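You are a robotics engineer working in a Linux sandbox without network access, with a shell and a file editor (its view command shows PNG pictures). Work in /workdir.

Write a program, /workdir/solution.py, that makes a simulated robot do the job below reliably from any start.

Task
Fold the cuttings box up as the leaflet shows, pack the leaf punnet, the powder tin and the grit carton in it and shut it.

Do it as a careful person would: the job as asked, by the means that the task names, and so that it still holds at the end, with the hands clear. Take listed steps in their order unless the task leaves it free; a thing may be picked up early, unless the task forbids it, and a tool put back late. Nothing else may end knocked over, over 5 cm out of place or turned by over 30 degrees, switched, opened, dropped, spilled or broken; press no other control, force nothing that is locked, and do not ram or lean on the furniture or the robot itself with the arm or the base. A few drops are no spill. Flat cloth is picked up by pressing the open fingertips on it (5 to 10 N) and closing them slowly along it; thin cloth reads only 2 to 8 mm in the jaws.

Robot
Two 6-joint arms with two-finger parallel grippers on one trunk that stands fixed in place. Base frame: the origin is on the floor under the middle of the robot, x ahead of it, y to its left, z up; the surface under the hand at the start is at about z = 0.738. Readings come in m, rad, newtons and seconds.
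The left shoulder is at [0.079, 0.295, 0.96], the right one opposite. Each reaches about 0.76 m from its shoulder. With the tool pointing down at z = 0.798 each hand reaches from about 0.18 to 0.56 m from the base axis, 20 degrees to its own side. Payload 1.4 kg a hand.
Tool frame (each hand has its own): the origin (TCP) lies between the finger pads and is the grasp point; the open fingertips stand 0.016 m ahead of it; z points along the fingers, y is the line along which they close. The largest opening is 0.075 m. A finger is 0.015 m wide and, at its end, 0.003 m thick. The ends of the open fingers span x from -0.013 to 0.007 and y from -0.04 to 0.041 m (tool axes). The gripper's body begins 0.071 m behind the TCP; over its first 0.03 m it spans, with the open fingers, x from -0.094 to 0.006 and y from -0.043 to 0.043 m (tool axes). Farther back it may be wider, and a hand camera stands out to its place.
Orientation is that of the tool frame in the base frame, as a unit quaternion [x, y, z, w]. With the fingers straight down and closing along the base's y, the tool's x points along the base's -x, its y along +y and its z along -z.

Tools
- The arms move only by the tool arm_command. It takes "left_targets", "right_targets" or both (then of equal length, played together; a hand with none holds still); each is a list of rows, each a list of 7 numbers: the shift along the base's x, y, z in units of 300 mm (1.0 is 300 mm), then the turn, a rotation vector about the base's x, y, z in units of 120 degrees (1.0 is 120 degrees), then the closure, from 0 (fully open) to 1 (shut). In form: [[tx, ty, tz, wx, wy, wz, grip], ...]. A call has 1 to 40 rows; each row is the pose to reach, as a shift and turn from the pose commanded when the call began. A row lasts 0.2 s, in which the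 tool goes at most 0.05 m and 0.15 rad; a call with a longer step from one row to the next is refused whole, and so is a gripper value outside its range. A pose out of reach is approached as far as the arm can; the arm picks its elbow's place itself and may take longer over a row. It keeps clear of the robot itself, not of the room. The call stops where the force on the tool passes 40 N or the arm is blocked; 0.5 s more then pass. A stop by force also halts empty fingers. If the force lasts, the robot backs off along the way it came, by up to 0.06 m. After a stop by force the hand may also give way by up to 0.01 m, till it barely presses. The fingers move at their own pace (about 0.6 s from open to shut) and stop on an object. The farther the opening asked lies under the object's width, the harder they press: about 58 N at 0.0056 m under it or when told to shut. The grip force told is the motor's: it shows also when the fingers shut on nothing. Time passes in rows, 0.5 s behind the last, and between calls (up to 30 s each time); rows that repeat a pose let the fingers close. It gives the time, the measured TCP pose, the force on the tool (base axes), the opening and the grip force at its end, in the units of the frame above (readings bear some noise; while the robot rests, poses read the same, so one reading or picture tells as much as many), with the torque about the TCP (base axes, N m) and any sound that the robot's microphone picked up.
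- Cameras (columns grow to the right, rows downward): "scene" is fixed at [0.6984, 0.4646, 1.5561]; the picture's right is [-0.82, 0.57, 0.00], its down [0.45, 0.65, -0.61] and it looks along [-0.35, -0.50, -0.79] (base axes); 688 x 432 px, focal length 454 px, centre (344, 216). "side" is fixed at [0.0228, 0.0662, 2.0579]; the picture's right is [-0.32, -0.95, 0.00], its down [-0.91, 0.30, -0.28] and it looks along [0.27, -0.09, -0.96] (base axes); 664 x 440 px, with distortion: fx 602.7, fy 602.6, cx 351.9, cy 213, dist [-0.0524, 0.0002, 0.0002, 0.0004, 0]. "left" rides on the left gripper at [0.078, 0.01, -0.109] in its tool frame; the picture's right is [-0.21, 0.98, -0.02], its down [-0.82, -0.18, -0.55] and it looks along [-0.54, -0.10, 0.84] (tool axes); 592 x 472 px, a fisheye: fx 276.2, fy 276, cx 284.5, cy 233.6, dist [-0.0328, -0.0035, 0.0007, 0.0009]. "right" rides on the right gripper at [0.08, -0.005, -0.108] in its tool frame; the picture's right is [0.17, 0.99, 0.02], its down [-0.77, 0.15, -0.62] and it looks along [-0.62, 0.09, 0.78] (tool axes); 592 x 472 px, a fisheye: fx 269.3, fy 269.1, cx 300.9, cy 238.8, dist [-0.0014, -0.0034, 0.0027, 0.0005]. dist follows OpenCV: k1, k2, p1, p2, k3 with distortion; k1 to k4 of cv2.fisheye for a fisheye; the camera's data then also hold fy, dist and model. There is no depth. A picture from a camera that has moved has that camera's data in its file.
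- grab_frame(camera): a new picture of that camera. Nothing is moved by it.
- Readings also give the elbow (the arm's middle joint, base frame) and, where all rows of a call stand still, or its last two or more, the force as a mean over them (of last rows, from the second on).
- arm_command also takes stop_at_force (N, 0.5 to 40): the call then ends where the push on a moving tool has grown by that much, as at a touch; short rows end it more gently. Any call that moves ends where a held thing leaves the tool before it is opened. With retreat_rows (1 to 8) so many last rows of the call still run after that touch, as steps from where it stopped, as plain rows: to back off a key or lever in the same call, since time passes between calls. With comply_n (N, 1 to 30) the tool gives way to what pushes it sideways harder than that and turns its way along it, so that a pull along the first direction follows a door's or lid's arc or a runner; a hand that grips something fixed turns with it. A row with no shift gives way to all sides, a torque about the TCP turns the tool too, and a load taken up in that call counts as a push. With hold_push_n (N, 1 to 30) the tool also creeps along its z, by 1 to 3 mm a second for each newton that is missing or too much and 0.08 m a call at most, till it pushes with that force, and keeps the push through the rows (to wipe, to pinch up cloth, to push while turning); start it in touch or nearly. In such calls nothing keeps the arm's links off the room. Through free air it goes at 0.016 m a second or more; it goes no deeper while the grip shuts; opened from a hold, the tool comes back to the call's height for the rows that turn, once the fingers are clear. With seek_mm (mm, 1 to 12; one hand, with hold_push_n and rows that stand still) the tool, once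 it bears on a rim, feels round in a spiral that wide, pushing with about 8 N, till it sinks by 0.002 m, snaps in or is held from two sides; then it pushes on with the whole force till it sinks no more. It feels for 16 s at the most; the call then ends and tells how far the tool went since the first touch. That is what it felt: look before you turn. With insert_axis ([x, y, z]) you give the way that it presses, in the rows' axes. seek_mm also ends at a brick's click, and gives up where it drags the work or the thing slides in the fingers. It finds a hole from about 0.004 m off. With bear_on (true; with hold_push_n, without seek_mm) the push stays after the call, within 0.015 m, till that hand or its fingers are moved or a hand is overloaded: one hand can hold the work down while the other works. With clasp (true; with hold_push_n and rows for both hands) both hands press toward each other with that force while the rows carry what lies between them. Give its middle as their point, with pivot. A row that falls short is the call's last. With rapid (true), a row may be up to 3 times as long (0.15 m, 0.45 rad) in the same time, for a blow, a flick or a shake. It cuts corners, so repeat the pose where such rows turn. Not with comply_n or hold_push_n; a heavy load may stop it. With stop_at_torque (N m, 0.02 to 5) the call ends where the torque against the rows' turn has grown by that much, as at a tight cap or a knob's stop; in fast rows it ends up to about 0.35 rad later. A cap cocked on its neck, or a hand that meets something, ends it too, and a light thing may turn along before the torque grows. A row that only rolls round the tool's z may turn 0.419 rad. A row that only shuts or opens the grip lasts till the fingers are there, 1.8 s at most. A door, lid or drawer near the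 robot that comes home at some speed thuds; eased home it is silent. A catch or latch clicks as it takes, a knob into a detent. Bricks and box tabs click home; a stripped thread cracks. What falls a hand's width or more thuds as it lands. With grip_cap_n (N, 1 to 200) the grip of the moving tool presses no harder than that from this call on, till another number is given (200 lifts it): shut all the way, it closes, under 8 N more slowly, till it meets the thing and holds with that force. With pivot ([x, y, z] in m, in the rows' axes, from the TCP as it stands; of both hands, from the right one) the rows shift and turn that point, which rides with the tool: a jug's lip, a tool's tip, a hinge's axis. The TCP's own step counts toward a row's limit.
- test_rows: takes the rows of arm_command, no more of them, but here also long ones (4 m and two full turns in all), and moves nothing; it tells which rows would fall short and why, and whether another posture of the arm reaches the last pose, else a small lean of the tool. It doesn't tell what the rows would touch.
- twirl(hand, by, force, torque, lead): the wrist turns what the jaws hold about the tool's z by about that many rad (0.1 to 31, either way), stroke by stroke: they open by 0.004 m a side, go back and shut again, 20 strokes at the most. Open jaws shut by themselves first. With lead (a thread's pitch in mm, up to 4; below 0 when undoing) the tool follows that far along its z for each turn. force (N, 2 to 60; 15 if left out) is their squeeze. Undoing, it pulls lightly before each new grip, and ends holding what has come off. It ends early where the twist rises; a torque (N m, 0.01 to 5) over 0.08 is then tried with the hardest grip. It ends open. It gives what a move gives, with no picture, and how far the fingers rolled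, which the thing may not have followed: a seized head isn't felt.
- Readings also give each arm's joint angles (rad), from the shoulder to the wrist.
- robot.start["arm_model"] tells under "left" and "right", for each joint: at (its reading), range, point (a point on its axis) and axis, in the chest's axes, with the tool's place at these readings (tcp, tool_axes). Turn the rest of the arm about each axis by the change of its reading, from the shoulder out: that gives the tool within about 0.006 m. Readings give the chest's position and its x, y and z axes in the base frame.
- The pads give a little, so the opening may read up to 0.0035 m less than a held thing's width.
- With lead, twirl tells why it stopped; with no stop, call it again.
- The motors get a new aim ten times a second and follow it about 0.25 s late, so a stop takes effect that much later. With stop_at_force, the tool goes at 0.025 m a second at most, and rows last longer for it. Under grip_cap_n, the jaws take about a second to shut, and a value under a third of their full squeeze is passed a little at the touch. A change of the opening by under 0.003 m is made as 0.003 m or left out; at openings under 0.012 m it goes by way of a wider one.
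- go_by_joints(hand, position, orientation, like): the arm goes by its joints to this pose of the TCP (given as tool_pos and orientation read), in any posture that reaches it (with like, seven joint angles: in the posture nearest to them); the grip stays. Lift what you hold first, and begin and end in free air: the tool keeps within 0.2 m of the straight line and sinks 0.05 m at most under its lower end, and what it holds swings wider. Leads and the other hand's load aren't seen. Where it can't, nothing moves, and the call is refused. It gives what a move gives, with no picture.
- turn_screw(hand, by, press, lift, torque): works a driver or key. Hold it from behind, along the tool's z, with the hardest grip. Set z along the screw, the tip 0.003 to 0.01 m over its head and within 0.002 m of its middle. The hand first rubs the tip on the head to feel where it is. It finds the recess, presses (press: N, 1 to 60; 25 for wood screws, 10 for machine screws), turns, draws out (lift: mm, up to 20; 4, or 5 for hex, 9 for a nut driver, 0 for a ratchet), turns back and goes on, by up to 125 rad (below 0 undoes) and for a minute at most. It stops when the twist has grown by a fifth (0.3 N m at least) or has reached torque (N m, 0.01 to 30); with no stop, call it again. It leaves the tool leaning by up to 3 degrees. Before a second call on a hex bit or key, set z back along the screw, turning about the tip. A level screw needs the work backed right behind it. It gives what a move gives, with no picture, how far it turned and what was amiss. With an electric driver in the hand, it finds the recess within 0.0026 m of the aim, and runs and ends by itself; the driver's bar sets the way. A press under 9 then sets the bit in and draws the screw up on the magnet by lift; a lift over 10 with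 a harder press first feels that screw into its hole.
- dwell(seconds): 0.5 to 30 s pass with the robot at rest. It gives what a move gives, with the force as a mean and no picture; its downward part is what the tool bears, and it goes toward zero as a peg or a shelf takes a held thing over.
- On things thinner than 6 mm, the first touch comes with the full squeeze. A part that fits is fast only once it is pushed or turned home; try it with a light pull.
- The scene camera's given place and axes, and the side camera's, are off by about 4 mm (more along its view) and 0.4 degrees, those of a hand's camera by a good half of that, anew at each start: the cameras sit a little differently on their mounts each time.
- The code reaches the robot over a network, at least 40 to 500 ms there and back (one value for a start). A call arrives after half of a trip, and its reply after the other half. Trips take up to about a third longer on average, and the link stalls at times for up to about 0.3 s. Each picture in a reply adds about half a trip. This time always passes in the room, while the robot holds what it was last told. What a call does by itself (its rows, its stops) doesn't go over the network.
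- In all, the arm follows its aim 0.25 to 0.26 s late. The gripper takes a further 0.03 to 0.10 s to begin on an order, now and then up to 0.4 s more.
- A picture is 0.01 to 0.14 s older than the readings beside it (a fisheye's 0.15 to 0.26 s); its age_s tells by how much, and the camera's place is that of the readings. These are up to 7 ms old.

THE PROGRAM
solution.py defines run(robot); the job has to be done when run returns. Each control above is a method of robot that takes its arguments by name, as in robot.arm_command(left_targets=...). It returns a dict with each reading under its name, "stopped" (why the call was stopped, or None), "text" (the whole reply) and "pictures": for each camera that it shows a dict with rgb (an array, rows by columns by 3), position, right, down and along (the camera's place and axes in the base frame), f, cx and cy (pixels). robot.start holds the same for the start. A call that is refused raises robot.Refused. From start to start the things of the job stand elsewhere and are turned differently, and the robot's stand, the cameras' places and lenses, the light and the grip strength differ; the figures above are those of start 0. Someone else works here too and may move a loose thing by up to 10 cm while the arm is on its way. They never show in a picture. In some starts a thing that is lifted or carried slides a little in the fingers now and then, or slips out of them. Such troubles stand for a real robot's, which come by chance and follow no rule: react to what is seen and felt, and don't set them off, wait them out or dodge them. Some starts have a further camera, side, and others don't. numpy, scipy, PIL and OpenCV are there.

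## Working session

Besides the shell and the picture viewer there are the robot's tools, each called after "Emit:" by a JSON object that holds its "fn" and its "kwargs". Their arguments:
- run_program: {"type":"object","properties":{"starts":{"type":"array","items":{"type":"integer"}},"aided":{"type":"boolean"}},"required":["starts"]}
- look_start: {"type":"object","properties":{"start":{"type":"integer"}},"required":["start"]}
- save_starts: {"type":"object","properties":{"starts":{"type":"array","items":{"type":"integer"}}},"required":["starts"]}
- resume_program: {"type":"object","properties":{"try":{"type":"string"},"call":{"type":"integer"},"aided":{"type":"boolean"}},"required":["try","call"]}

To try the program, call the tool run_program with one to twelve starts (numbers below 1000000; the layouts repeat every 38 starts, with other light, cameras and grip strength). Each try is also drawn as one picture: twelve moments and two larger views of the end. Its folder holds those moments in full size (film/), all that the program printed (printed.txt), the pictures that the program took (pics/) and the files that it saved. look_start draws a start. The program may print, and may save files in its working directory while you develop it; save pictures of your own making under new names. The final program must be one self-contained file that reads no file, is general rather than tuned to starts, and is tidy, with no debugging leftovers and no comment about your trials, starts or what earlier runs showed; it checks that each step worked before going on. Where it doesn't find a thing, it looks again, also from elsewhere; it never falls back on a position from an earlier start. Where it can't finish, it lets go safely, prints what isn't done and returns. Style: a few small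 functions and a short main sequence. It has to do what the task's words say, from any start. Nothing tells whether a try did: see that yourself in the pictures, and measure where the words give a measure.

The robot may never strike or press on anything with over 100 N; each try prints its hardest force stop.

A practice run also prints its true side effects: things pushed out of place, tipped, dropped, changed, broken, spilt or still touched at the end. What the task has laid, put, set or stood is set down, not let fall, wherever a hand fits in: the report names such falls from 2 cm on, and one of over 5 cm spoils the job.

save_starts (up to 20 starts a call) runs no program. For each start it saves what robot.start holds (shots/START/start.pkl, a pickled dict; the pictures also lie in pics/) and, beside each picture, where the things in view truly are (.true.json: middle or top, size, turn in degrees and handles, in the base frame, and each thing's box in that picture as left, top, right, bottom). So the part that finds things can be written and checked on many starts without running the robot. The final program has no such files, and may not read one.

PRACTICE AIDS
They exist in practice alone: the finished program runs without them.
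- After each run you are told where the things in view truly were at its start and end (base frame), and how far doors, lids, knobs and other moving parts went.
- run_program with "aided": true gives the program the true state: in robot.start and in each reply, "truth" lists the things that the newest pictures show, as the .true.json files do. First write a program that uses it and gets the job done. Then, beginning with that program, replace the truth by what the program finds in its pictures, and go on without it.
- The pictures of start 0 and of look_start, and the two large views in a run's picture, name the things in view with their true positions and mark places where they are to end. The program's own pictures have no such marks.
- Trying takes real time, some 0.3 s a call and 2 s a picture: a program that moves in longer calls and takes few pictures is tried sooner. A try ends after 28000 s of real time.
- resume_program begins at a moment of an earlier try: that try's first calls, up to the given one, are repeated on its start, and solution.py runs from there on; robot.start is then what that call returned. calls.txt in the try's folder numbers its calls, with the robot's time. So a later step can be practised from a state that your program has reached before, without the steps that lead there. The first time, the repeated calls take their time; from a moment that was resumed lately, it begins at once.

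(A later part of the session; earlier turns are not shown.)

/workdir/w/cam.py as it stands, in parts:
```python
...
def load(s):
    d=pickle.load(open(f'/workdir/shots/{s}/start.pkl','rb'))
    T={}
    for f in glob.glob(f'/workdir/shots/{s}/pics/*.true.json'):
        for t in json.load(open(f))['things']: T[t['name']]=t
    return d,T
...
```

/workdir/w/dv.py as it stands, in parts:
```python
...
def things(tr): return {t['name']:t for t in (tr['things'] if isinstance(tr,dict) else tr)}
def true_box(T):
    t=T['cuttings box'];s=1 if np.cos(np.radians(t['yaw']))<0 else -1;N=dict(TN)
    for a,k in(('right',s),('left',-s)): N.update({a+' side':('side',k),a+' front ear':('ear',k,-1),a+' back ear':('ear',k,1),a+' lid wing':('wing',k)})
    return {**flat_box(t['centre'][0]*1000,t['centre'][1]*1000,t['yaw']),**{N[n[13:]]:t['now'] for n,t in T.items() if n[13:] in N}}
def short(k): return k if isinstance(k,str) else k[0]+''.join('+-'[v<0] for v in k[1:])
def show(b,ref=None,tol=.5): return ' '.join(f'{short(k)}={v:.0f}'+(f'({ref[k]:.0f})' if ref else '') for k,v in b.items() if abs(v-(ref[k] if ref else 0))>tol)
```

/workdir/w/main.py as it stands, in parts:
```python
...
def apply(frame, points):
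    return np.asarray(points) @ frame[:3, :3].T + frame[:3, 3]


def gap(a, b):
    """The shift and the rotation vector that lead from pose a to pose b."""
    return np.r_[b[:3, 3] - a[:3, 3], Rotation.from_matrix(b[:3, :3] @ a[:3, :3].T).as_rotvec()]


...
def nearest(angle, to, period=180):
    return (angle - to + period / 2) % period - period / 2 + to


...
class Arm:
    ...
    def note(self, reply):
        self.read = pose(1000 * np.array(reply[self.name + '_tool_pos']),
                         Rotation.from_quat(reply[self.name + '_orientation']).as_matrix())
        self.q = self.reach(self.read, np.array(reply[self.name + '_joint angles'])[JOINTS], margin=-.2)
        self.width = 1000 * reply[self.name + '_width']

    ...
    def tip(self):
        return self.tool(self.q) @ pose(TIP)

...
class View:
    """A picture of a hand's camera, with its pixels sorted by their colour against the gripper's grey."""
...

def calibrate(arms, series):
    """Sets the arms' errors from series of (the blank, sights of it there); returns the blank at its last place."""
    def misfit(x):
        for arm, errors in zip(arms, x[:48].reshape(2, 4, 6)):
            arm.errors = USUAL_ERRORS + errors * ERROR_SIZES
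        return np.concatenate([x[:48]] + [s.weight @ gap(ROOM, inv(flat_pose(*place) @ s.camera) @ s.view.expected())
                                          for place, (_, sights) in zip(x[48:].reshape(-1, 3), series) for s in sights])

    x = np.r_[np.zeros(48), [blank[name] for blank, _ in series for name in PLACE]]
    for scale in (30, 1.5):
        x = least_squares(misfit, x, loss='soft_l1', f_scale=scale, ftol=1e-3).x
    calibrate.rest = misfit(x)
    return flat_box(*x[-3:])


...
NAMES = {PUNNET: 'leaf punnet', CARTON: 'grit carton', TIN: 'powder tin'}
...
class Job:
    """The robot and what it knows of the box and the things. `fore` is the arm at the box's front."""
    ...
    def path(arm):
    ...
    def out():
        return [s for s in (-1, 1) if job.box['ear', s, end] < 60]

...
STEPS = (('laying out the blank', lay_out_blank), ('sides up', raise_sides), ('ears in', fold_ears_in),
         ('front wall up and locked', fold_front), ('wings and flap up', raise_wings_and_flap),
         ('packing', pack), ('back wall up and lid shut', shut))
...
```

```bash
cd /workdir/w; cat dry2.py dv.py sub.py ../mk; cat ../solution.py; ls ../runs | tail -5; ls ../runs/056_start8 | head -30
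```

```text
"""kinematic dry run of main.py: python dry2.py first_step last_step starts..."""
from dv import *
import main,sys
from dry import hand_pts
from scipy.spatial import cKDTree
def caller():
    f=sys._getframe(2)
    while f.f_code.co_name in('go','both','move','send','see','rise','park','<listcomp>','see_box'): f=f.f_back
    return f'{f.f_code.co_name}:{f.f_lineno}'+str(f.f_locals.get('crease',''))
def cloud(a,q,w):
    T=a.tool(q)@pose(TIP);_,p,ax=a.chain(q);p=apply(a.foot(),p);u=ax[4]*np.sign(ax[4]@(p[4]-p[5]))
    e=unit(np.cross(u,ax[3]));an=np.linspace(0,6.28,16)[:,None];M=np.concatenate([p[4]+u*l+r*(np.cos(an)*e+np.sin(an)*np.cross(u,e)) for l,r in((40,32),(55,32),(70,32),(85,32),(100,32),(100,16))])
    return T,np.r_[apply(T,1000*hand_pts(round(w))),M],np.r_[np.linspace(p[2],p[3],20),np.linspace(p[3],p[4],5)]
row0=Arm.row
def row(a,goal,push,at):
    r=row0(a,goal,push,at);return (*r,a.q_goal,goal,a.opening or 2*abs(at[1]))
Arm.row=row
def send(job,rows,options):
    o=OUT.setdefault(caller(),dict(arms=99,leaf=99,xmin=999,lean=0,miss=0,jump=0,t=0));n=len(next(iter(rows.values())));o['t']+=n*.2+.8
    for i in range(n):
        C=[]
        for a in job.arms:
            if a in rows:
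                _,dq,_,a.q,g,a.width=rows[a][i];o['jump']=max(o['jump'],abs(dq).max())
            if i%2 and i<n-1: continue
            T,P,L=cloud(a,a.q,a.width);C+=[P,L]
            if a in rows:
                e=gap(T,g);o['miss']=max(o['miss'],norm(e[:3]));o['lean']=max(o['lean'],np.degrees(norm(e[3:])))
                o['leaf']=min(o['leaf'],LEAF.query(P,distance_upper_bound=60)[0].min(),LEAF.query(L)[0].min()-38);o['xmin']=min(o['xmin'],P[P[:,2]<165,0].min(initial=999))
        if C:
            A,a,B,b=C;tA=cKDTree(A);tB=cKDTree(B)
            o['arms']=min(o['arms'],tA.query(B,distance_upper_bound=40)[0].min(),tA.query(b)[0].min()-36,tB.query(a)[0].min()-36,norm(a[:,None]-b,axis=2).min()-72)
    for a in rows:
        if options.get('grip_cap_n')==8 or (a.opening==0 and getattr(a,'has',0)): a.width=46;a.has=1
        else: a.has=0
Job.send=send
def see(job,ways,frame=None): job.move({a:(w,) for a,w in ways.items()},frame,speed=180);return []
Job.see=see
def look(job,hoped,height=130): job.see_box(height);job.box.update(hoped);job.clicks=2;job.park(*job.arms)
Job.look=look
drag0=main.drag;put0=main.put_in
def drag(job,target):
    drag0(job,target);b=dict(job.box);b['yaw']+=np.clip(target['yaw']-b['yaw'],-40,40);d=apply(box_frame(target),MIDDLE)-apply(box_frame(b),MIDDLE);b['x']+=d[0];b['y']+=d[1];job.box=b
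def put_in(job,kind,x,y): put0(job,kind,x,y);job.things[kind]=job.things[kind]._replace(place=apply(job.frame,(x,y,0)))
main.drag=drag;main.put_in=put_in;main.learn_arms=lambda *a:True;main.find_blank=lambda v:job.box;main.fit_box=lambda b,*a:(b,999);main.find_things=lambda v,*a:dict(job.things)
main.top_view=lambda *a:GROUND
for s in map(int,sys.argv[3:]):
    d,T=load(s);c,R=boxframe(T);tb=flat_box(c[0]*1e3,c[1]*1e3,np.degrees(np.arctan2(R[1,0],R[0,0])));OUT={}
    V=[View(d['pictures'][h],Arm(d,h)) for h in('left','right')]
    for v in V: x=sight(v,tb);v.camera=flat_pose(*map(tb.get,PLACE))@x.camera
    GROUND=top_view(V,0);GROUND[(GROUND==UNSEEN)&(GRID[...,0]>350)]=TABLE
    m=cv2.morphologyEx(np.uint8((GROUND==PUNNET)&(GRID[...,0]>490)&(abs(GRID[...,1])<330)),cv2.MORPH_OPEN,disc(10));n,lab,st,_=cv2.connectedComponentsWithStats(m)
    m=np.isin(lab,[i for i in range(1,n) if st[i,4]>500])&(norm(GRID-np.array(T['leaf punnet']['centre'])*[1e3,1e3,0],axis=-1)>70)
    F=np.array([GRID[m[:,j].argmax(),j] for j in range(0,m.shape[1],3) if m[:,j].any()]+[(800,0,0)]);LP=np.concatenate([F+u*np.array([130,0,265]) for u in np.linspace(0,1,50)]);LEAF=cKDTree(LP)
    class Rb: start=d
    job=Job(Rb);job.box=tb;job.things={k:Thing(np.array(T[n]['centre'])*[1e3,1e3,0],T[n].get('yaw',0),*np.array(T[n]['size'][:2])*1e3) for k,n in NAMES.items()};first=dict(job.things)
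    STEPS[0][1](job);mv=[(k,first[k].place[:2].astype(int).tolist(),job.things[k].place[:2].astype(int).tolist()) for k in NAMES if first[k] is not job.things[k]]
    if int(sys.argv[1]): OUT={}
    for _,f in STEPS[max(1,int(sys.argv[1])):int(sys.argv[2])+1]: f(job)
    print(f"== {s} lim",*work_place.limits,'foot',int(LP[abs(LP[:,1])<180,0].min()),'x',job.box['x'],'time',int(sum(o['t'] for o in OUT.values())),*mv)
    for k,o in OUT.items():
        bad=[f'{n}={o[n]:.1f}' for n,b in(('arms',o['arms']<14),('leaf',o['leaf']<12),('xmin',o['xmin']<165),('lean',o['lean']>12),('miss',o['miss']>2),('jump',o['jump']>.42)) if b]
        if bad: print('  ',k,*bad,flush=True)
"""dev helpers"""
from main import *
from cam import load,boxframe
from mont import mont
import pickle,time
np.set_printoptions(suppress=True,linewidth=200,precision=2)
COL=np.uint8([(0,0,0),(60,110,40),(90,140,190),(220,220,220),(0,255,255),(0,0,255)])
def draw(v,box=None):
    im=v.lens['rgb'][...,::-1].copy()
    if box:
        for o in np.split(np.int32(16*v.project(box_edges(box)[0])),RIM_ENDS): cv2.polylines(im,[o],True,(255,0,255),1,cv2.LINE_AA,4)
    return im
TN={'front wall':'front','wall top':'top','inner wall':'inner','back wall':'back','lid':'lid','lid flap':'flap'}
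def things(tr): return {t['name']:t for t in (tr['things'] if isinstance(tr,dict) else tr)}
def true_box(T):
    t=T['cuttings box'];s=1 if np.cos(np.radians(t['yaw']))<0 else -1;N=dict(TN)
    for a,k in(('right',s),('left',-s)): N.update({a+' side':('side',k),a+' front ear':('ear',k,-1),a+' back ear':('ear',k,1),a+' lid wing':('wing',k)})
    return {**flat_box(t['centre'][0]*1000,t['centre'][1]*1000,t['yaw']),**{N[n[13:]]:t['now'] for n,t in T.items() if n[13:] in N}}
def short(k): return k if isinstance(k,str) else k[0]+''.join('+-'[v<0] for v in k[1:])
def show(b,ref=None,tol=.5): return ' '.join(f'{short(k)}={v:.0f}'+(f'({ref[k]:.0f})' if ref else '') for k,v in b.items() if abs(v-(ref[k] if ref else 0))>tol)
import glob,os
def sub(*pairs):
    for a,b in zip(pairs[::2],pairs[1::2]):
        hits=[(f,open(f).read()) for f in glob.glob('/workdir/w/p/*.py')];hits=[(f,s) for f,s in hits if a in s]
        assert sum(s.count(a) for f,s in hits)==1,(a,[f for f,s in hits])
        f,s=hits[0];open(f,'w').write(s.replace(a,b))
    os.system('/workdir/mk')
#!/bin/bash
cat /workdir/w/p/*.py > /workdir/w/main.py
import sys;sys.path.insert(0,'/workdir/w')
from job import *
def run(robot):
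    b=Exp(robot);F,K=b.F,b.K;b.load('054_start8/st/247')
    lid2(b)
    b.save()
052_start8
053_start8
054_start8
055_start8
056_start8
calls.txt
film
film.png
log.pkl
log.txt
pics
printed.txt
ready.state
solution.py
st
```

```bash
cd /workdir/w; cat mo.py; cat job.py
```

```text
"""experiment harness, second version: joint space feed-forward; poses are tip frames in box coordinates (mm)"""
from lib import *
import os
from scipy.optimize import lsq_linear
from exp import calib,grav,TIP,KP,I
from cam import load,boxframe
np.set_printoptions(suppress=True,linewidth=200)
X,Y,Z=np.eye(3)
FRIC=np.array([3.5,8,8,5,4,4])/1000
LAG=np.array([0,0,0,.09,.09,.09])
def turn(axis,deg): return rot(np.asarray(axis,float)*np.radians(deg))
class Way:
    """p: place (mm, box frame) of the tool point `at` (mm from the closed tip); R orientation; push N; w opening mm"""
    def __init__(s,p,R,push=(0,0,0),w=None,at=(0,0,0),t=0):
        s.t=t;s.p=np.array(p,float);s.R=R;s.push=np.array(push,float);s.w=w;s.at=np.array(at,float)
class Arm(Kin):
    def __init__(s,start,h,x):
        super().__init__(start,h);s.h=h;s.x=x;s.drag=np.zeros(6);s.w=start[h+'_width']*1000
        O=pose(s.pt[0]);s.base=O@step(I,x[1])@inv(O)
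        s.note(start);s.sync()
    def note(s,r):
        s.read=read(r,s.h);s.q=s.ik(s.read,np.array(r[s.h+'_joint angles'])[J])
        s.force=np.array(r.get(s.h+'_mean force',r[s.h+'_contact_force']));s.width=r[s.h+'_width']*1000
    def trueq(s,q): return q+s.x[0]+s.x[3]*grav(s,q)
    def true(s,q=None): return s.base@s.fk(s.trueq(s.q if q is None else q))@pose(TIP)
    def sync(s): s.cmd=s.read;s.goal=s.true();s.qg=s.q;s.push=np.zeros(3)
    def solve(s,T,q):
        off=s.trueq(q)-q;return s.reach(inv(s.base)@T@pose(-TIP),q,off,np.array([.03,.03,.35,.03,.03,.03]))
    def reach(s,G,q,off,m):
        lo,hi=s.range[:,0]+m,s.range[:,1]-m;W=np.repeat([1,.03],3);q=np.clip(q,lo,hi)
        for _ in range(30):
            T,Jm=s.jac(q+off);d=lsq_linear(W[:,None]*Jm,W*gap(T,G),(np.maximum(lo-q,-.3)-1e-9,np.minimum(hi-q,.3)+1e-9),'bvls').x;q=q+d
            if abs(d).max()<1e-4: break
        return q
    def within(s,q,m):
        if ((q>s.range[:,0]+m)&(q<s.range[:,1]-m)).all(): return q
        return s.reach(s.fk(q),q,0,m)
class Exp:
    def __init__(s,robot,start=None):
        if start is None: start=int(os.getcwd().split('start')[-1].split('_')[0])
        s.robot=robot;s.r=robot.start;d,T=load(start);s.B=pose(*boxframe(T));s.B[2,3]-=0.0015
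        s.arm={h:Arm({**d,**robot.start},h,calib(start,h)) for h in HANDS};s.ang={};s.f=open('log.txt','w');s.n=0;s.log=[];s.fr=[];s.T={}
        s.s=1 if s.B[0,0]<0 else -1;s.F,s.K=HANDS[::s.s];s.M=np.diag([s.s,1,1.]);s.N=np.diag([1.,s.s,1])
    def mark(s,name):
        pickle.dump((s.arm,s.B,s.ang,s.T,s.n),open(name+'.state','wb'));s.say('MARK',name,s.n)
    def load(s,path): s.arm,s.B,s.ang,s.T,s.n=pickle.load(open('/workdir/runs/'+path+'.state','rb'))
    def wait(s,t): s.truth(s.robot.dwell(seconds=t));s.n+=1
    def say(s,*a):
        print(*a,file=s.f,flush=True);os.makedirs('st',exist_ok=True);pickle.dump((s.arm,s.B,s.ang,s.T,s.n),open(f'st/{s.n}.state','wb'))
    def now(s,h,at=(0,0,0)): return apply(inv(s.B)@s.arm[h].true(),s.N@np.array(at)/1000)@s.M*1000
    def go(s,h,*ways,**k): return s.both({h:ways},**k)
    def both(s,paths,speed=120,spin=35,hold=0,tag='',**k):
        rows={h:[] for h in paths}
        for ways in zip(*paths.values()):
            legs=[]
            for h,w in zip(paths,ways):
                w=Way(s.M@w.p,s.M@w.R@s.N,s.M@w.push,w.w,s.N@w.at,w.t)
                a=s.arm[h];A=a.goal@pose(w.at/1000);legs.append((a,w,A,gap(A,s.B@pose(w.p/1000,w.R)),a.push,s.B[:3,:3]@w.push))
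            n=1+int(max(max(np.linalg.norm(d[:3])*5000/speed,np.degrees(np.linalg.norm(d[3:]))*5/spin,np.linalg.norm(f1-f0)/4,w.t*5,0 if w.w in(None,a.w) else 2+abs(w.w-a.w)/9) for a,w,A,d,f0,f1 in legs)-1e-6)
            for a,w,A,d,f0,f1 in legs:
                if w.w is not None:a.w=w.w
                for t in np.arange(1,n+1)/n:
                    a.goal=step(A,d*t)@pose(-w.at/1000);a.push=f0+t*(f1-f0)
                    q=a.solve(a.goal,a.qg);dq=q-a.qg;a.qg=q
                    a.drag=np.clip(a.drag+dq/0.002,-1,1)
                    if t==1 and np.linalg.norm(gap(a.true(q),a.goal)[3:])>.02: s.say('  LEAN',a.h,q.round(2),np.degrees(gap(a.true(q),a.goal)[3:]).round(1))
                    rows[a.h].append([q+a.jac(q)[1].T@np.r_[a.push,np.cross(a.goal[:3,:3]@(TIP+w.at/1000),a.push)]/KP+FRIC*a.drag,dq,a.w])
        for h in rows:
            R=rows[h];R+=[[R[-1][0],np.zeros(6),R[-1][2]]]*hold
            rows[h]=[(s.arm[h].fk(s.arm[h].within(q+(LAG*(dq+R[i+1][1])/0.4 if i+1<len(R) and i%40<39 else 0),.012)),w) for i,(q,dq,w) in enumerate(R)]
        for i in range(0,len(rows[h]),40):
            a={h+'_targets':[[*(gap(s.arm[h].cmd,T)/np.repeat([0.3,np.radians(120)],3)),float(np.clip(1-w/75,0,1))] for T,w in rows[h][i:i+40]] for h in rows}
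            s.r=s.robot.arm_command(**a,rapid=any((np.linalg.norm(np.diff(np.r_[np.zeros((1,7)),v],axis=0)[:,:6].reshape(-1,2,3),axis=2)>[.048/.3,0.145/2.095]).any() for v in a.values()),**k);s.n+=1
            for h in rows: s.arm[h].cmd=rows[h][i:i+40][-1][0]
            for a in s.arm.values(): a.note(s.r)
            extra=[l for l in s.r['text'].split('\n') if not l.startswith(('left_','right_','chest','clock','left joints','right joints','stops so far'))]
            if extra: s.say('   call',s.n,extra)
            if 'out of reach' in s.r['text']: raise RuntimeError(extra)
            if s.r['stopped']:
                for a in s.arm.values(): a.sync()
                break
        s.truth(s.r)
        for h in paths:
            a=s.arm[h];w=paths[h][-1]
            s.fr.append((h,a.q-a.qg,a.drag,a.push))
            s.say(s.n,tag,h[0],'want',w.p.round().astype(int),'off',(s.now(h,w.at)-w.p).round().astype(int),'F',(a.force@s.B[:3,:3]@s.M).round().astype(int),'w',round(a.width,1),s.angs())
    def truth(s,r):
        if r.get('truth'): s.T.update(things(r['truth']));s.ang.update(true_angles(r['truth']))
    def angs(s):
        old=getattr(s,'told',{});t={k:v for k,v in s.ang.items() if abs(v-old.get(k,0))>0.9};s.told={**old,**t}
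        return ' '.join(f'{k}={v:.0f}' for k,v in t.items())
    def see(s,*cams,update=False):
        fresh={}
        for c in cams:
            r=s.robot.grab_frame(camera=c);s.n+=1;s.truth(r);fresh.update(things(r['truth']))
            s.log.append(dict(n=s.n,cam=c,pic=r['pictures'][c],truth=r.get('truth'),r={k:v for k,v in s.r.items() if k!='pictures'}))
        t=s.T.get('cuttings box')
        if t:
            c=np.array(t['centre']);yaw=t['yaw']
            s.say(s.n,'   box',(apply(inv(s.B),c)*1000).round(0),yaw,t.get('tilt'),s.angs())
            if update:
                PP=panel_poses(s.ang);A=[(0,0,0)];W=[c]
                for n,t in fresh.items():
                    k=TN.get(n[13:])
                    if k in('front','back','lid','flap','top','inner','sideR','sideL'): A.append(apply(PP[k],np.r_[PANELS[k][1],0]/1000));W.append(t['pivot'])
                A=np.array(A)[:,:2]@[1,1j];W=np.array(W)[:,:2]@[1,1j]
                a=np.angle(((W-W.mean())*np.conj(A-A.mean())).sum()+.003*np.exp(1j*np.radians(yaw)));o=W.mean()-A.mean()*np.exp(1j*a)
                s.B=pose([o.real,o.imag,s.B[2,3]],rot([0,0,a]))
    def save(s): pickle.dump(dict(start=dict(s.robot.start),log=s.log,fr=s.fr),open('log.pkl','wb'))
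from mo import *
def hold(b,h,x,y,R,force=24,lean=(0,0,0),z=75):
    b.go(h,Way((x,y,z),R,w=0),Way((x,y,15),R));b.go(h,Way((x,y,3),R),Way((x,y,3),R,-2*Z,t=.4),Way((x,y,3),R,-force*Z+lean),speed=30,tag='hold')
def rise(b,h,z=80):
    a=b.arm[h];T=inv(b.B)@a.goal;p=b.M@T[:3,3]*1000;R=b.M@T[:3,:3]@b.N
    b.go(h,Way(p,R),Way((*p[:2],max(z,p[2])),R))
def park(b,h):
    rise(b,h)
    b.go(h,Way((0,-210,130),aim(0,0,150)) if h==b.F else Way((0,310,130),aim(0,0,210)),speed=200)
def nip(b,h,H,u,L,R0,f=15,P=26,d=5,k=.2,A=.2,steps=((14,0,4),(24,2,2))):
    a=np.cross(u,Z);sg=np.sign(R0[:,1]@u);p=H-d*u+1.5*Z;w=L+d+5
    W=lambda z,g,w,push=0,t=0,cmd=None,k=0:Way(p+z*Z+turn(a,g)@u*w*k,turn(a,g)@R0,-push*Z-A*max(push-4,0)*u,w if cmd is None else cmd,(0,-sg*w*(.5-k),0),t)
    b.go(h,W(70,-3,w),W(12,-3,w))
    b.go(h,W(0,-3,w),W(0,-3,w,2,.4,k=k),W(0,-3,w,P,k=k),W(0,-3,w-5,P,1,0,k=k),speed=30,tag='shut',grip_cap_n=f)
    w=L+d
    for g,t,T in steps: b.go(h,W(0,g,w,P,t,0),W(0,g,w,P,T,0),spin=20,tag='nip%d'%g)
    b.go(h,W(0,15,w,P,0,0),W(0,15,w,3,.4,w+8),W(0,15,w+8),W(30,15,w+8),W(70,0,w+8),tag='free')
def swing(b,h,H,u,L,R0,w=48,t=10,top=172,T=0,M=160,g0=15,hard=1.4):
    a=np.cross(u,Z);sg=np.sign(R0[:,1]@u);e=L*u-1.5*Z;n=turn(a,-t)@-u
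    W=lambda p,push=(0,0,0),s=0,w=w:Way(p,turn(a,-t)@R0,push,w,(6*np.sign(-R0[2,0].round(2)),w/2*sg,0),s)
    up=lambda g,f=0,out=0,z=0:W(H+turn(a,g)@e-11*turn(a,-t)@Z+out*u+z*Z,f*M/L*turn(a,-20)@n)
    def on(g,f,s=0): Q=turn(a,g);return W(H+Q@(e-11*u),Q@Z*f*M/(L-11),s)
    b.go(h,up(g0,0,12,70),up(g0,0,12,10))
    b.go(h,up(g0,0,10),up(g0,0,-3),speed=30,tag='edge')
    b.go(h,up(g0+3,.6),up(35,1.2),speed=30,tag='up35')
    b.go(h,up(55,1.05),up(90-t,1.05),speed=40,tag='up80')
    b.go(h,*[on(g,1.1) for g in range(100,top-10,20)],on(top,hard,.4),on(top,hard,T),speed=40,tag='over')
    b.go(h,on(top*.85,.5),on(top*.68,.1),on(top*.53,0),W(H+turn(a,top*.5)@e+15*Z+8*u),speed=50,tag='free')
def ear(b,h,sx,sy,top=143,T=6):
    H=np.array([81.5*sx,66*sy,0]);R=aim(0,0,180-90*sx*sy)
    def on(g,w,z=30,out=0,t=0,lag=0): Q=turn(Z,g*sx*sy);return Way(H+Q@(out*sx,46*sy,z),turn(Z,(g+lag)*sx*sy)@R,w=w,t=t)
    b.go(h,on(0,54,70,6,lag=10+10*sx),on(0,54,30,6,lag=10+10*sx))
    b.go(h,on(8+8*sx,0,out=2,lag=2+2*sx),tag='pinch',grip_cap_n=20)
    for g in(45,90): b.go(h,on(g-22,0),on(g,0),tag='ear%d'%g)
    b.go(h,on(108,0),on(125,0),on(top,0),on(top,0,t=T),tag='ear')
    b.go(h,on(120,0),on(95,0),on(86,0),on(86,16),on(86,16,70),tag='free')
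def drag(b,x,y,yaw=0):
    F,K=b.F,b.K;G=inv(b.B)@pose((x,y*b.s,b.B[2,3]),turn(Z,yaw+90+90*b.s))
    d=b.M@G[:3,3]*1000;a=np.degrees(rotvec(G)[2])*b.s
    P={F:np.array([0,-50,3.]),K:np.array([0,190,3.])};R={F:aim(110,20,160),K:aim(-110,20,200)}
    p=lambda h,t:turn(Z,a*t)@P[h]+d*t
    def W(t,z=0,f=0,m=0): return {h:Way(p(h,t)+z*Z,R[h],f*(m*unit(p(h,t+.01)-p(h,t))-Z),0) for h in P}
    def go(*w,**k): b.both({h:[v[h] for v in w] for h in P},**k)
    go(W(0,60),W(0,12));go(W(0),W(0,0,1),W(0,0,2),W(0,0,5),*[W(t,0,5,.5) for t in np.linspace(0,1,6)],speed=35,tag='drag');go(W(1),W(1,40))
    park(b,F);park(b,K);b.see(F,K,'scene',update=True)
def sides(b):
    F,K=b.F,b.K
    for sx in(1,-1):
        nip(b,F,np.array([81.5*sx,-20,1.5]),sx*X,51,aim(0,0,90));b.see(F,update=True)
    b.mark('nipped')
    b.go(F,Way((-120,-50,90),aim(90,30,90)))
    hold(b,K,0,45,aim(-90,38,270))
    for sx in(-1,1):
        swing(b,F,np.array([81.5*sx,-40,1.5]),sx*X,51,aim(90,30,90),t=5 if sx<0 else 15,top=146,T=8,hard=2.6);rise(b,F,80);b.see(F,update=True)
def ears(b):
    F,K=b.F,b.K
    rise(b,K,20);hold(b,K,0,145,aim(-90,35,270),20,z=20)
    for sx in(-1,1): ear(b,F,sx,-1)
    park(b,K);b.see('scene',F,K,update=True)
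    hold(b,F,0,-95,aim(90,30,180))
    for sx in(-1,1): ear(b,K,sx,1)
    park(b,F);park(b,K);b.see('scene',F,K,update=True)
def FW(y,z,t,w,push=(0,0),s=0,cmd=None): return Way((0,y,z),aim(90,t,180),(0,*push),w if cmd is None else cmd,(0,w/2,0),s)
def front0(b):
    F,K=b.F,b.K
    nip(b,F,np.array([0,-127,1.5]),-Y,48.6,aim(0,0,180),steps=((16,0,2),(26,2,3),(34,2,2)));b.see(F,update=True)
    hold(b,K,0,40,aim(-90,42,270));b.see('scene',F,K);b.mark('fnip')
def front1(b):
    F,K=b.F,b.K;W=FW
    b.go(F,W(-190,40,20,42),W(-190,12,20,42),grip_cap_n=200)
    b.go(F,W(-186,3.5,20,42),W(-173,3.5,20,42),speed=30,tag='edge')
    b.go(F,W(-172,5,20,42,(1.5,.5)),W(-168,19,20,42,(1.3,.5)),speed=30,tag='under')
    def arc(y,z,r,g,t,s=0,M=140): c,n=np.cos(np.radians(g)),np.sin(np.radians(g));return W(y-r*c,z+r*n,t,42,(M/r*n,M/r*c),s)
    b.go(F,arc(-69,1.5,98,25,20),arc(-69,1.5,94,40,25),speed=40,tag='lift')
    b.go(F,arc(-69,1.5,84,55,35),arc(-69,1.5,76,72,40),speed=40,tag='lift')
    b.go(F,arc(-69,1.5,72,86,40),arc(-69,1.5,71,97,40),speed=40,tag='lift')
    for g in(125,145,165,185): b.go(F,arc(-69,53,22,g,40-(g-125)*.4,1,170),speed=30,tag='bend%d'%g)
    b.see('scene',F,K);b.mark('fbend')
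    for g in(205,225,245): b.go(F,arc(-64,53,22,g,10,1,170),speed=30,tag='bend%d'%g)
    b.see('scene',F,K)
    b.go(F,arc(-66,53,30,220,10,M=50),arc(-66,53,40,190,20,M=0),arc(-66,53,50,160,30,M=0),W(-50,115,30,42),tag='back');b.see('scene',F,K);b.mark('flift')
def front2(b):
    F,K=b.F,b.K;W=FW
    b.go(F,W(-125,32,60,58,(.3,0)),W(-100,36,60,58,(1,-.5)),speed=40,tag='fork')
    b.go(F,W(-79,33,58,58,(2,-1)),speed=30,tag='fork')
    b.go(F,W(-78,33,45,54,(2,-2)),W(-77,33,30,48,(2,-2.6)),speed=30,tag='over')
    b.go(F,W(-76,33,18,44,(1.6,-3.5)),speed=30,tag='over');b.see('scene',F,K)
    b.go(F,W(-74,33,5,38,(1.5,-4)),speed=30,tag='over')
    b.go(F,W(-72,25,0,28,(1.5,-4)),speed=30,tag='down')
    b.go(F,W(-70.5,16,0,18,(1.5,-3)),speed=30,tag='down');b.see('scene',F,K)
    b.go(F,W(-70.5,16,0,10,(1,-2),3,0),speed=30,tag='lock',grip_cap_n=25);b.see('scene',F,K)
    b.go(F,W(-80,16,0,28,s=2),W(-80,80,0,28),tag='free')
    park(b,F);park(b,K);b.see('scene',F,K,update=True)
def fork(g,r,t,push=(0,0),s=0,cmd=None,wall=-70.5):
    """inner tip at radius r, direction g from the wall's top; outer finger on the front wall"""
    c,n=np.cos(np.radians(t)),np.sin(np.radians(t));y,z=-66-r*np.cos(np.radians(g)),54+r*np.sin(np.radians(g))
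    w=(y-wall)/c if t>0 else (y-wall)*c+(z-53)*n
    return Way((0,y,z),aim(90,t,180),(0,*push),w if cmd is None else cmd,(0,-w/2,0),s)
def wings(b):
    F,K=b.F,b.K
    for sx in(1,-1): nip(b,K,np.array([77*sx,200,1.5]),sx*X,43,aim(0,0,270))
    nip(b,K,np.array([0,248,1.5]),Y,43,aim(0,0,180));b.see('scene',K,update=True)
    b.go(K,Way((0,300,100),aim(-90,30,270)))
    hold(b,F,0,145,aim(90,20,180),z=100)
    for sx in(-1,1):
        swing(b,K,np.array([77*sx,205,1.5]),sx*X,43,aim(-90,30,270),t=5 if sx<0 else 15,top=168,T=2,M=120,hard=1.6);rise(b,K,80);b.see(K,update=True)
    b.go(K,Way((0,310,100),aim(-90,15,180)))
    swing(b,K,np.array([0,248,1.5]),Y,43,aim(0,0,180),t=15,top=102,T=2,M=130,hard=1)
    park(b,F);park(b,K);b.see('scene',F,K,update=True)
def item(b,name):
    t=b.T[name];p=b.M@apply(inv(b.B),t['centre'])*1000;d=b.M@b.B[:3,:3].T@turn(Z,t['yaw'])@X
    return p,np.degrees(np.arctan2(d[1],d[0])),np.array(t['size'])*1000
def carry(b,h,name,x,y,roll):
    p,a,s=item(b,name);mid=150 if h==b.F else 210
    R=aim(0,0,mid if 'tin' in name else (a-mid+90)%180-90+mid);p[2]=0;w=min(75,s[1]+24)
    b.go(h,Way(p+100*Z,R,w=w),Way(p+7*Z,R),speed=150)
    b.go(h,Way(p+7*Z,R,w=0,t=2.5),tag='grip',grip_cap_n=8)
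    Q=aim(0,0,roll)
    b.go(h,Way(p+78*Z,R),Way((x,y,78),Q),Way((x,y,25),Q),speed=150,tag='over')
    b.go(h,Way((x,y,10),Q,t=1),speed=30,tag='set')
    b.go(h,Way((x,y,10),Q,w=s[1]+6,t=1.2),Way((x,y,90),Q),tag='left');b.see(h);b.say(name,item(b,name))
def pack(b):
    hand=lambda n:b.K if item(b,n)[0][1]>45 else b.F
    sy=1 if hand('powder tin')==b.K else -1
    for n,x,y in(('leaf punnet',-35,2),('grit carton',32,2-23*sy),('powder tin',32,2+29*sy)):
        h=hand(n);carry(b,h,n,x,y,180 if 'grit' in n else 270 if h==b.K else 90);park(b,h)
def chain(back,lid,flap=None,r=0):
    d=lambda g:np.array([0,np.cos(np.radians(g)),np.sin(np.radians(g))])
    p=np.array([0,69,1.5])+51*d(back);g=back+lid
    if flap is not None: p=p+128*d(g);g+=flap
    return p+r*d(g)-1.5*d(g+90),d(g+90)
def reflap(b,top=135):
    F,K=b.F,b.K;hold(b,F,0,145,aim(90,20,180),z=100)
    def on(g,f=1,s=0): p,n=chain(0,0,g,32);return Way(p,aim(-90,15,180),n*f*4,48,(0,-24,0),s)
    b.go(K,Way((0,310,80),aim(-90,15,180),w=48,at=(0,-24,0)),Way((0,285,22),aim(-90,15,180),at=(0,-24,0)))
    b.go(K,on(60,0),on(80),on(100),on(120),on(top,1.1),on(top,1.1,2),speed=40,tag='flap')
    b.go(K,on(110,.5),on(85,.1),on(68,0),Way((0,280,80),aim(-90,15,180),at=(0,-24,0)),speed=50,tag='free');park(b,F)
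def C(y,z,f=0,w=0): return Way((0,y,z),aim(90,60,180),(0,f,-.3*f),w,(0,w/2,0))
def KF(lid,t,w,push=None,s=0,r=42):
    p,n=chain(90,lid,None,r);return Way(p-1.5*n,aim(-90,t,180),n*140/r if push is None else (0,*push),w,(0,w/2,0),s)
def lid1(b):
    F,K=b.F,b.K
    P=lambda z,w,f=0,t=0:Way((-38,-66,z),aim(0,12,180),(0,0,-f),w,t=t)
    b.go(F,P(80,30),P(32,30));b.go(F,P(32,0,0,1.6),P(32,0,8),tag='clamp',grip_cap_n=20)
    def on(g,w=0,z=0,f=0,t=0): d=turn(X,g);return Way((75,69,1.5+z)+d@(0,130,26),aim(-90,12-g*.2,270),d@(0,.5,1.2)*f,w,t=t)
    b.go(K,on(0,26,50),on(0,26));b.go(K,on(0,t=1.6),tag='pinch',grip_cap_n=12)
    b.go(K,on(15,f=1),on(35,f=1),speed=60,tag='raise')
    b.go(K,on(52,f=1),on(64,f=1),on(64,f=1,t=6),speed=60,tag='raise');b.see('scene',F,K)
    b.go(K,on(50,f=.7),on(37),on(37,20,t=1),on(37,20,40),speed=60,tag='ease')
    def arc(r,g,t,f=1): d=turn(X,g);return Way((0,69,1.5)+d@(0,r,0),aim(-90,t,180),d@(0,-.7,160/r)*f,56,(0,28,0))
    b.go(K,Way((90,300,160),aim(-90,30,220)),Way((0,290,80),aim(-90,65,180),w=56,at=(0,28,0)),grip_cap_n=200)
    b.go(F,P(32,0),P(32,24),P(70,24),C(-95,65),C(-85,40),tag='round');b.mark('round')
def lid15(b):
    F,K=b.F,b.K
    def arc(r,g,t,f=1): d=turn(X,g);return Way((0,69,1.5)+d@(0,r,0),aim(-90,t,180),d@(0,-.7,160/r)*f,56,(0,28,0))
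    b.both({F:[C(-80,40),C(-72,40,1)],K:[arc(150,24,65,0),arc(95,38,65,.3)]},speed=50,tag='under',grip_cap_n=200)
    b.both({F:[C(-72,40,2),C(-72,40,2)],K:[arc(84,55,63),arc(82,75,60)]},speed=40,tag='raise')
    b.both({F:[C(-72,40,3)],K:[KF(28,60,56)]},speed=40,tag='raise')
    b.both({F:[C(-72,40,2),C(-72,40,1)],K:[KF(44,58,56),KF(57,52,56)]},speed=30,tag='lid')
def lid2(b):
    F,K=b.F,b.K
    def B(H,V=1,t=62,w=56): return Way((0,71.5,37),aim(-90,t,180),(0,-H,-V),w,(0,-w/2,0))
    def cup(lid,a,H=0,V=0,t=16,s=0,out=0,w=40):
        p,n=chain(90,lid,None,128-a);return Way(p-(1+out)*n,aim(90,t,180),(0,H,-V),w,(0,-w/2,0),s)
    b.go(K,B(1.5,3.5,46),speed=30,tag='fork')
    b.go(F,C(-125,52),C(-115,155,0,40),cup(36,16),tag='ready');b.see('scene',F,K);b.mark('ready')
    b.both({F:[cup(48,18),cup(57,22,1,1.5)],K:[B(1.5,3,46),B(2,2,48)]},speed=30,tag='cup')
    b.both({F:[cup(61,35,3,3.5)],K:[B(3.2)]},speed=20,tag='tuck')
    b.both({F:[cup(67,35,3,4.5)],K:[B(3.2)]},speed=20,tag='in')
    b.both({F:[cup(75,35,3,5,12)],K:[B(3.2)]},speed=20,tag='in');b.see('scene',F,K)
    b.both({F:[cup(81,34,1,5,-4)],K:[B(2.5)]},speed=20,tag='take')
    b.both({F:[cup(90,30,0,8,-12),cup(90,30,0,8,-12,5)],K:[B(3,0)]*2},speed=20,tag='press');b.see('scene',F,K)
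    b.go(K,B(0,0,62,62),Way((0,120,110),aim(-90,50,180),w=62),tag='free');park(b,K)
    b.go(F,cup(90,30,t=-12,w=46),cup(90,30,t=-12,out=40,w=46),speed=30,tag='free')
    park(b,F);b.see('scene',F,K,update=True);b.wait(10);b.see('scene')
```

```bash
cd /workdir/w; python - <<'E'
import pickle
L=pickle.load(open('../runs/056_start8/log.pkl','rb'))
print(type(L),len(L))
x=L[-1] if isinstance(L,list) else L
print(type(x))
if isinstance(x,dict):
    for k,v in x.items(): print(k,str(v)[:700])
else:
    for v in x: print(str(v)[:1500])
E
grep -h "left the tool" ../runs/0[45]*/log.txt | head -5; tail -3 ../runs/056_start8/calls.txt | cut -c1-300; cat cam.py | head -30; cat mont.py
```

```text
<class 'dict'> 3
<class 'dict'>
start {'stopped': None, 'text': "clock: 640.8\nleft_tool_pos: [0.3795, 0.0223, 0.8]\nleft_orientation: [-0.01, 0.9, -0.435, -0.004]\nleft_contact_force: [-0.1, 2.6, 1.7]\nleft_ft_torque: [-0.11, -0.02, 0.01]\nleft_width: 0.0559\nleft_grasp_force: 0.2\nleft_joint angles: [0.384, 0.717, 0.0, 1.943, 0.038, 0.757, 0.599]\nleft_elbow: [0.2398, 0.2269, 1.159]\nright_tool_pos: [0.3748, -0.1289, 0.7854]\nright_orientation: [-0.013, 0.866, 0.499, 0.009]\nright_contact_force: [-1.0, -1.4, 0.3]\nright_ft_torque: [-0.08, 0.01, 0.0]\nright_width: 0.0001\nright_grasp_force: 0.1\nright_joint angles: [0.079, 0.771, 0.0, 1.995, 0.237, 0.531, 0.126]\nright_elbow: [0.263, -0.2839, 1.1491]\nleft joints allow a turn a
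log [{'n': 250, 'cam': 'scene', 'pic': {'position': array([ 0.2838, -0.7243,  1.4867]), 'right': array([ 0.9862, -0.1658,  0.    ]), 'down': array([-0.1168, -0.6947, -0.7098]), 'along': array([ 0.1177,  0.6999, -0.7045]), 'f': 415.9, 'cx': 344.0, 'cy': 216.0, 'age_s': 0.109, 'rgb': array([[[179, 188, 169],
        [155, 164, 151],
        [119, 131, 121],
        ...,
        [140, 156, 139],
        [139, 156, 138],
        [140, 156, 141]],

       [[195, 205, 188],
        [165, 174, 160],
        [139, 147, 138],
        ...,
        [145, 164, 144],
        [143, 162, 145],
        [142, 163, 147]],

       [[144, 153, 137],
        [133, 144, 131],
        [139, 147, 138],
        ...,
   
fr [('left', array([-5.07919898e-04,  3.16837393e-03,  4.28125802e-05,  3.83595070e-04,
        1.01324681e-02, -8.82094964e-03]), array([ 1., -1., -1.,  1.,  1., -1.]), array([ 0.03347552, -1.49962642, -3.5       ])), ('right', array([ 0.00054872,  0.00511044, -0.00457416,  0.00218676, -0.00269707,
       -0.00168302]), array([ 1.,  1., -1.,  1.,  1.,  1.]), array([0., 0., 0.])), ('right', array([-2.86841909e-04,  9.79784097e-03, -6.40211869e-03,  2.33009747e-04,
        4.29678882e-05, -8.09605461e-04]), array([-1.,  1.,  1., -1., -1., -1.]), array([-0.02231701,  0.99975094, -1.5       ])), ('left', array([ 0.00793062,  0.00576712,  0.00958423, -0.00788704,  0.00586747,
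       -0.00400682]), 
   call 246 ['stopped in row 5 (right hand): the held thing left the tool; the commanded pose is now the measured one']
   call 235 ['stopped in row 5 (right hand): the held thing left the tool; the commanded pose is now the measured one']
   call 271 ['stopped in row 5 (right hand): the held thing left the tool; the commanded pose is now the measured one']
273 678.2 s grab_frame
274 689.1 s dwell
275 689.4 s grab_frame
import numpy as np, cv2, pickle, json, glob
def project(c,P):
    P=np.asarray(P,float)-np.asarray(c['position'])
    x,y,z=P@np.asarray(c['right']),P@np.asarray(c['down']),P@np.asarray(c['along'])
    m=c.get('model'); k=c.get('dist')
    if m=='fisheye':
        r=np.hypot(x,y)+1e-12; t=np.arctan2(r,z)
        td=t*(1+k[0]*t**2+k[1]*t**4+k[2]*t**6+k[3]*t**8)
        a,b=x/r*td,y/r*td
    else:
        a,b=x/z,y/z
        if k is not None:
            r2=a*a+b*b; g=1+k[0]*r2+k[1]*r2**2+k[4]*r2**3
            a,b=a*g+2*k[2]*a*b+k[3]*(r2+2*a*a), b*g+k[2]*(r2+2*b*b)+2*k[3]*a*b
    return np.stack([c['cx']+c['f']*a,c['cy']+c.get('fy',c['f'])*b],-1)
def load(s):
    d=pickle.load(open(f'/workdir/shots/{s}/start.pkl','rb'))
    T={}
    for f in glob.glob(f'/workdir/shots/{s}/pics/*.true.json'):
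        for t in json.load(open(f))['things']: T[t['name']]=t
    return d,T
def boxframe(T):
    b=T['cuttings box']; c=np.array(T['cuttings box']['centre'])
    yaw=np.radians(b['yaw'])
    if 'cuttings box lid flap' in T and 'cuttings box inner wall' in T:
        v=np.array(T['cuttings box lid flap']['handles'][0])+T['cuttings box lid flap']['pivot']-np.array(T['cuttings box inner wall']['handles'][0])-T['cuttings box inner wall']['pivot']
        yaw=np.arctan2(v[1],v[0])-np.pi/2
    R=np.array([[np.cos(yaw),-np.sin(yaw),0],[np.sin(yaw),np.cos(yaw),0],[0,0,1]])
    return c,R
import sys,cv2,numpy as np
def mont(files,out,cols=3,scale=1.0,labels=None):
    ims=[cv2.imread(f) if isinstance(f,str) else f for f in files]
    ims=[cv2.resize(i,None,fx=scale,fy=scale,interpolation=cv2.INTER_AREA if scale<1 else cv2.INTER_CUBIC) for i in ims]
    h=max(i.shape[0] for i in ims);w=max(i.shape[1] for i in ims)
    rows=(len(ims)+cols-1)//cols
    M=np.zeros((rows*h,cols*w,3),np.uint8)
    for k,i in enumerate(ims):
        r,c=divmod(k,cols);M[r*h:r*h+i.shape[0],c*w:c*w+i.shape[1]]=i
        if labels: cv2.putText(M,str(labels[k]),(c*w+4,r*h+18),0,0.6,(0,255,255),2)
    cv2.imwrite(out,M)
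if __name__=='__main__':
    mont(sys.argv[4:],sys.argv[1],int(sys.argv[2]),float(sys.argv[3]),[f.split('/')[-1] for f in sys.argv[4:]])
```

```bash
cd /workdir/w; cat > dev.py <<'E'
"""dev wrapper round main.py: logs calls, truth against vision, saves states and views"""
import sys,os,pickle,time,traceback,shutil,copy
import main
from dv import *
SKIP=('go','both','move','send','see','rise','park','<listcomp>','see_box','arm_command','grab_frame','call','<dictcomp>','wrapped','look_')
class Proxy:
    def __init__(s,robot):
        s.r=robot;s.start=robot.start;s.Refused=robot.Refused;s.n=0;s.T={};s.told={};s.f=open('log.txt','w');s.job=None;s.clock=0
        os.makedirs('st',exist_ok=True);os.makedirs('v',exist_ok=True);shutil.copy('/workdir/w/main.py','main_.py');s.truth(robot.start)
    def say(s,*a): print(*a,file=s.f,flush=True)
    def truth(s,r):
        if r.get('truth'): s.fresh=things(r['truth']);s.T.update(s.fresh)
        s.clock=r.get('clock',s.clock)
    def changes(s):
        if 'cuttings box' not in s.T: return ''
        b=true_box(s.T);b['tilt']=s.T['cuttings box'].get('tilt',0) or 0
        t={k:v for k,v in b.items() if abs(v-s.told.get(k,0))>.95};s.told.update(t);out=' '.join(f'{short(k)}={v:.0f}' for k,v in t.items())
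        for n,x in s.T.items():
            if not n.startswith('cuttings') and 'centre' in x:
                c=np.array(x['centre'])*1000
                if n in s.told and norm(c-s.told[n])>2: out+=f' {n[-7:]}={c.round().astype(int)}'
                if n not in s.told or norm(c-s.told[n])>2: s.told[n]=c
        return out
    def caller(s):
        f=sys._getframe(1)
        while f.f_code.co_name in SKIP: f=f.f_back
        return f'{f.f_code.co_name}:{f.f_lineno}'
    def arm_command(s,**k):
        r=s.r.arm_command(**k);s.n+=1;s.truth(r);out=[]
        for a in s.job.arms:
            if a.name+'_targets' in k:
                b=copy.copy(a);b.note(r);F=s.job.frame;e=gap(a.goal,b.tip())
                out.append(f"{'FK'[a is s.job.rear]}{a.name[0]} at{apply(inv(F),a.goal[:3,3]).round().astype(int)} off{(e[:3]@F[:3,:3]).round().astype(int)} w{b.width:.1f}".replace('  ',' ').replace('  ',' ').replace('[ ','['))
        extra=[l for l in r['text'].split('\n') if l and not l.startswith(('left_','right_','chest','clock','left joints','right joints','stops so far'))]
        s.say(s.n,f'{s.clock:.0f}s',s.caller(),*out,'|',s.changes(),*(['!!',*extra] if extra else []))
        return r
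    def grab_frame(s,**k):
        r=s.r.grab_frame(**k);s.n+=1;s.truth(r);return r
    def dwell(s,**k):
        r=s.r.dwell(**k);s.n+=1;s.truth(r);return r
    def save(s,tag):
        pickle.dump(({k:v for k,v in vars(s.job).items() if k!='robot'},s.n,s.T),open(f'st/{s.n}.pkl','wb'));s.say('STATE',s.n,tag)
def wrap(owner,name,after=None,before=None):
    f=getattr(owner,name)
    def wrapped(*a,**k):
        if before: before(*a,**k)
        t=time.process_time();r=f(*a,**k);wrap.took=time.process_time()-t
        if after: after(r,*a,**k)
        return r
    setattr(owner,name,wrapped)
def setup(robot):
    P=Proxy(robot)
    def made(r,job,*a): P.job=job
    wrap(Job,'__init__',made)
    def seen(views,job,*a,**k): pickle.dump((views,dict(job.box),dict(job.things),P.T),open(f'v/{P.n}.pkl','wb'))
    def state(v): return {k:x for k,x in vars(v).items() if k in('lens','arm','q','mount','camera','width','read')}
    View.__getstate__=state
    def viewed(r,v,pic,arm): v.width,v.read=arm.width,arm.read
    wrap(View,'__init__',viewed)
    wrap(Job,'see',seen)
    def looked(r,job,*a,**k):
        if 'cuttings box' in P.T:
            t=true_box(P.T);t['yaw']=nearest(t['yaw'],job.box['yaw'],360);P.say('LOOK',P.n,f'{wrap.took:.0f}cpu','err:',show(job.box,t,1.5),'|',P.changes())
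        else: P.say('LOOK',P.n,show(job.box,tol=3))
        P.save('look')
    wrap(Job,'look',looked)
    def found(r,*a,**k):
        P.say('THINGS',P.n,*[f"{NAMES[k][-6:]} {t.place[:2].round()} {t.length:.0f}x{t.width:.0f}"+(f" err{(t.place-1000*np.array(P.T[NAMES[k]]['centre']))[:2].round()} {nearest(t.heading-P.T[NAMES[k]].get('yaw',0),0):.0f}deg;" if NAMES[k] in P.T else ';') for k,t in r.items()])
    wrap(main,'find_things',found)
    def cal(r,arms,series): P.say('CAL',P.n,[len(s) for _,s in series],show(r),f'{wrap.took:.0f}cpu')
    wrap(main,'calibrate',cal)
    def step(name,f):
        def wrapped(job): P.say('STEP',name);P.save(name);f(job)
        return name,wrapped
    main.STEPS=tuple(step(*s) for s in main.STEPS)
    return P
def run(robot,first=0,last=99,state=None,do=None):
    P=setup(robot);main.STEPS=main.STEPS[first:last+1]
    if do: main.STEPS=(('extra',do),)+main.STEPS
    if state:
        d,P.n,T=pickle.load(open('/workdir/runs/'+state+'.pkl','rb'));P.T={**T,**P.T}
        def init(job,robot): vars(job).update(d);job.robot=robot;P.job=job
        Job.__init__=init
    main.print=lambda *a:(P.say('END',*a),print(*a))
    try: main.run(P)
    except Exception: P.say('END CRASH',traceback.format_exc());print('crash')
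E
cat >> dv.py <<'E'
def views(path):
    """views saved by dev.py, sorted anew by the present code"""
    import copy
    V,box,th,T=pickle.load(open('/workdir/runs/'+path+'.pkl','rb'));out=[]
    for v in V:
        a=copy.copy(v.arm);a.q,a.width,a.read=v.q,v.width,v.read;out.append(View(v.lens,a))
    return out,box,th,T
E
cat > ../solution.py <<'E'
import sys;sys.path.insert(0,'/workdir/w')
import dev
def run(robot): dev.run(robot)
E
../mk; python -c "import dev"; df -h /workdir | tail -1; du -sh ../runs
```

```text
/dev/vda        252G  3.1G   79G   4% /
1.5G	../runs
```

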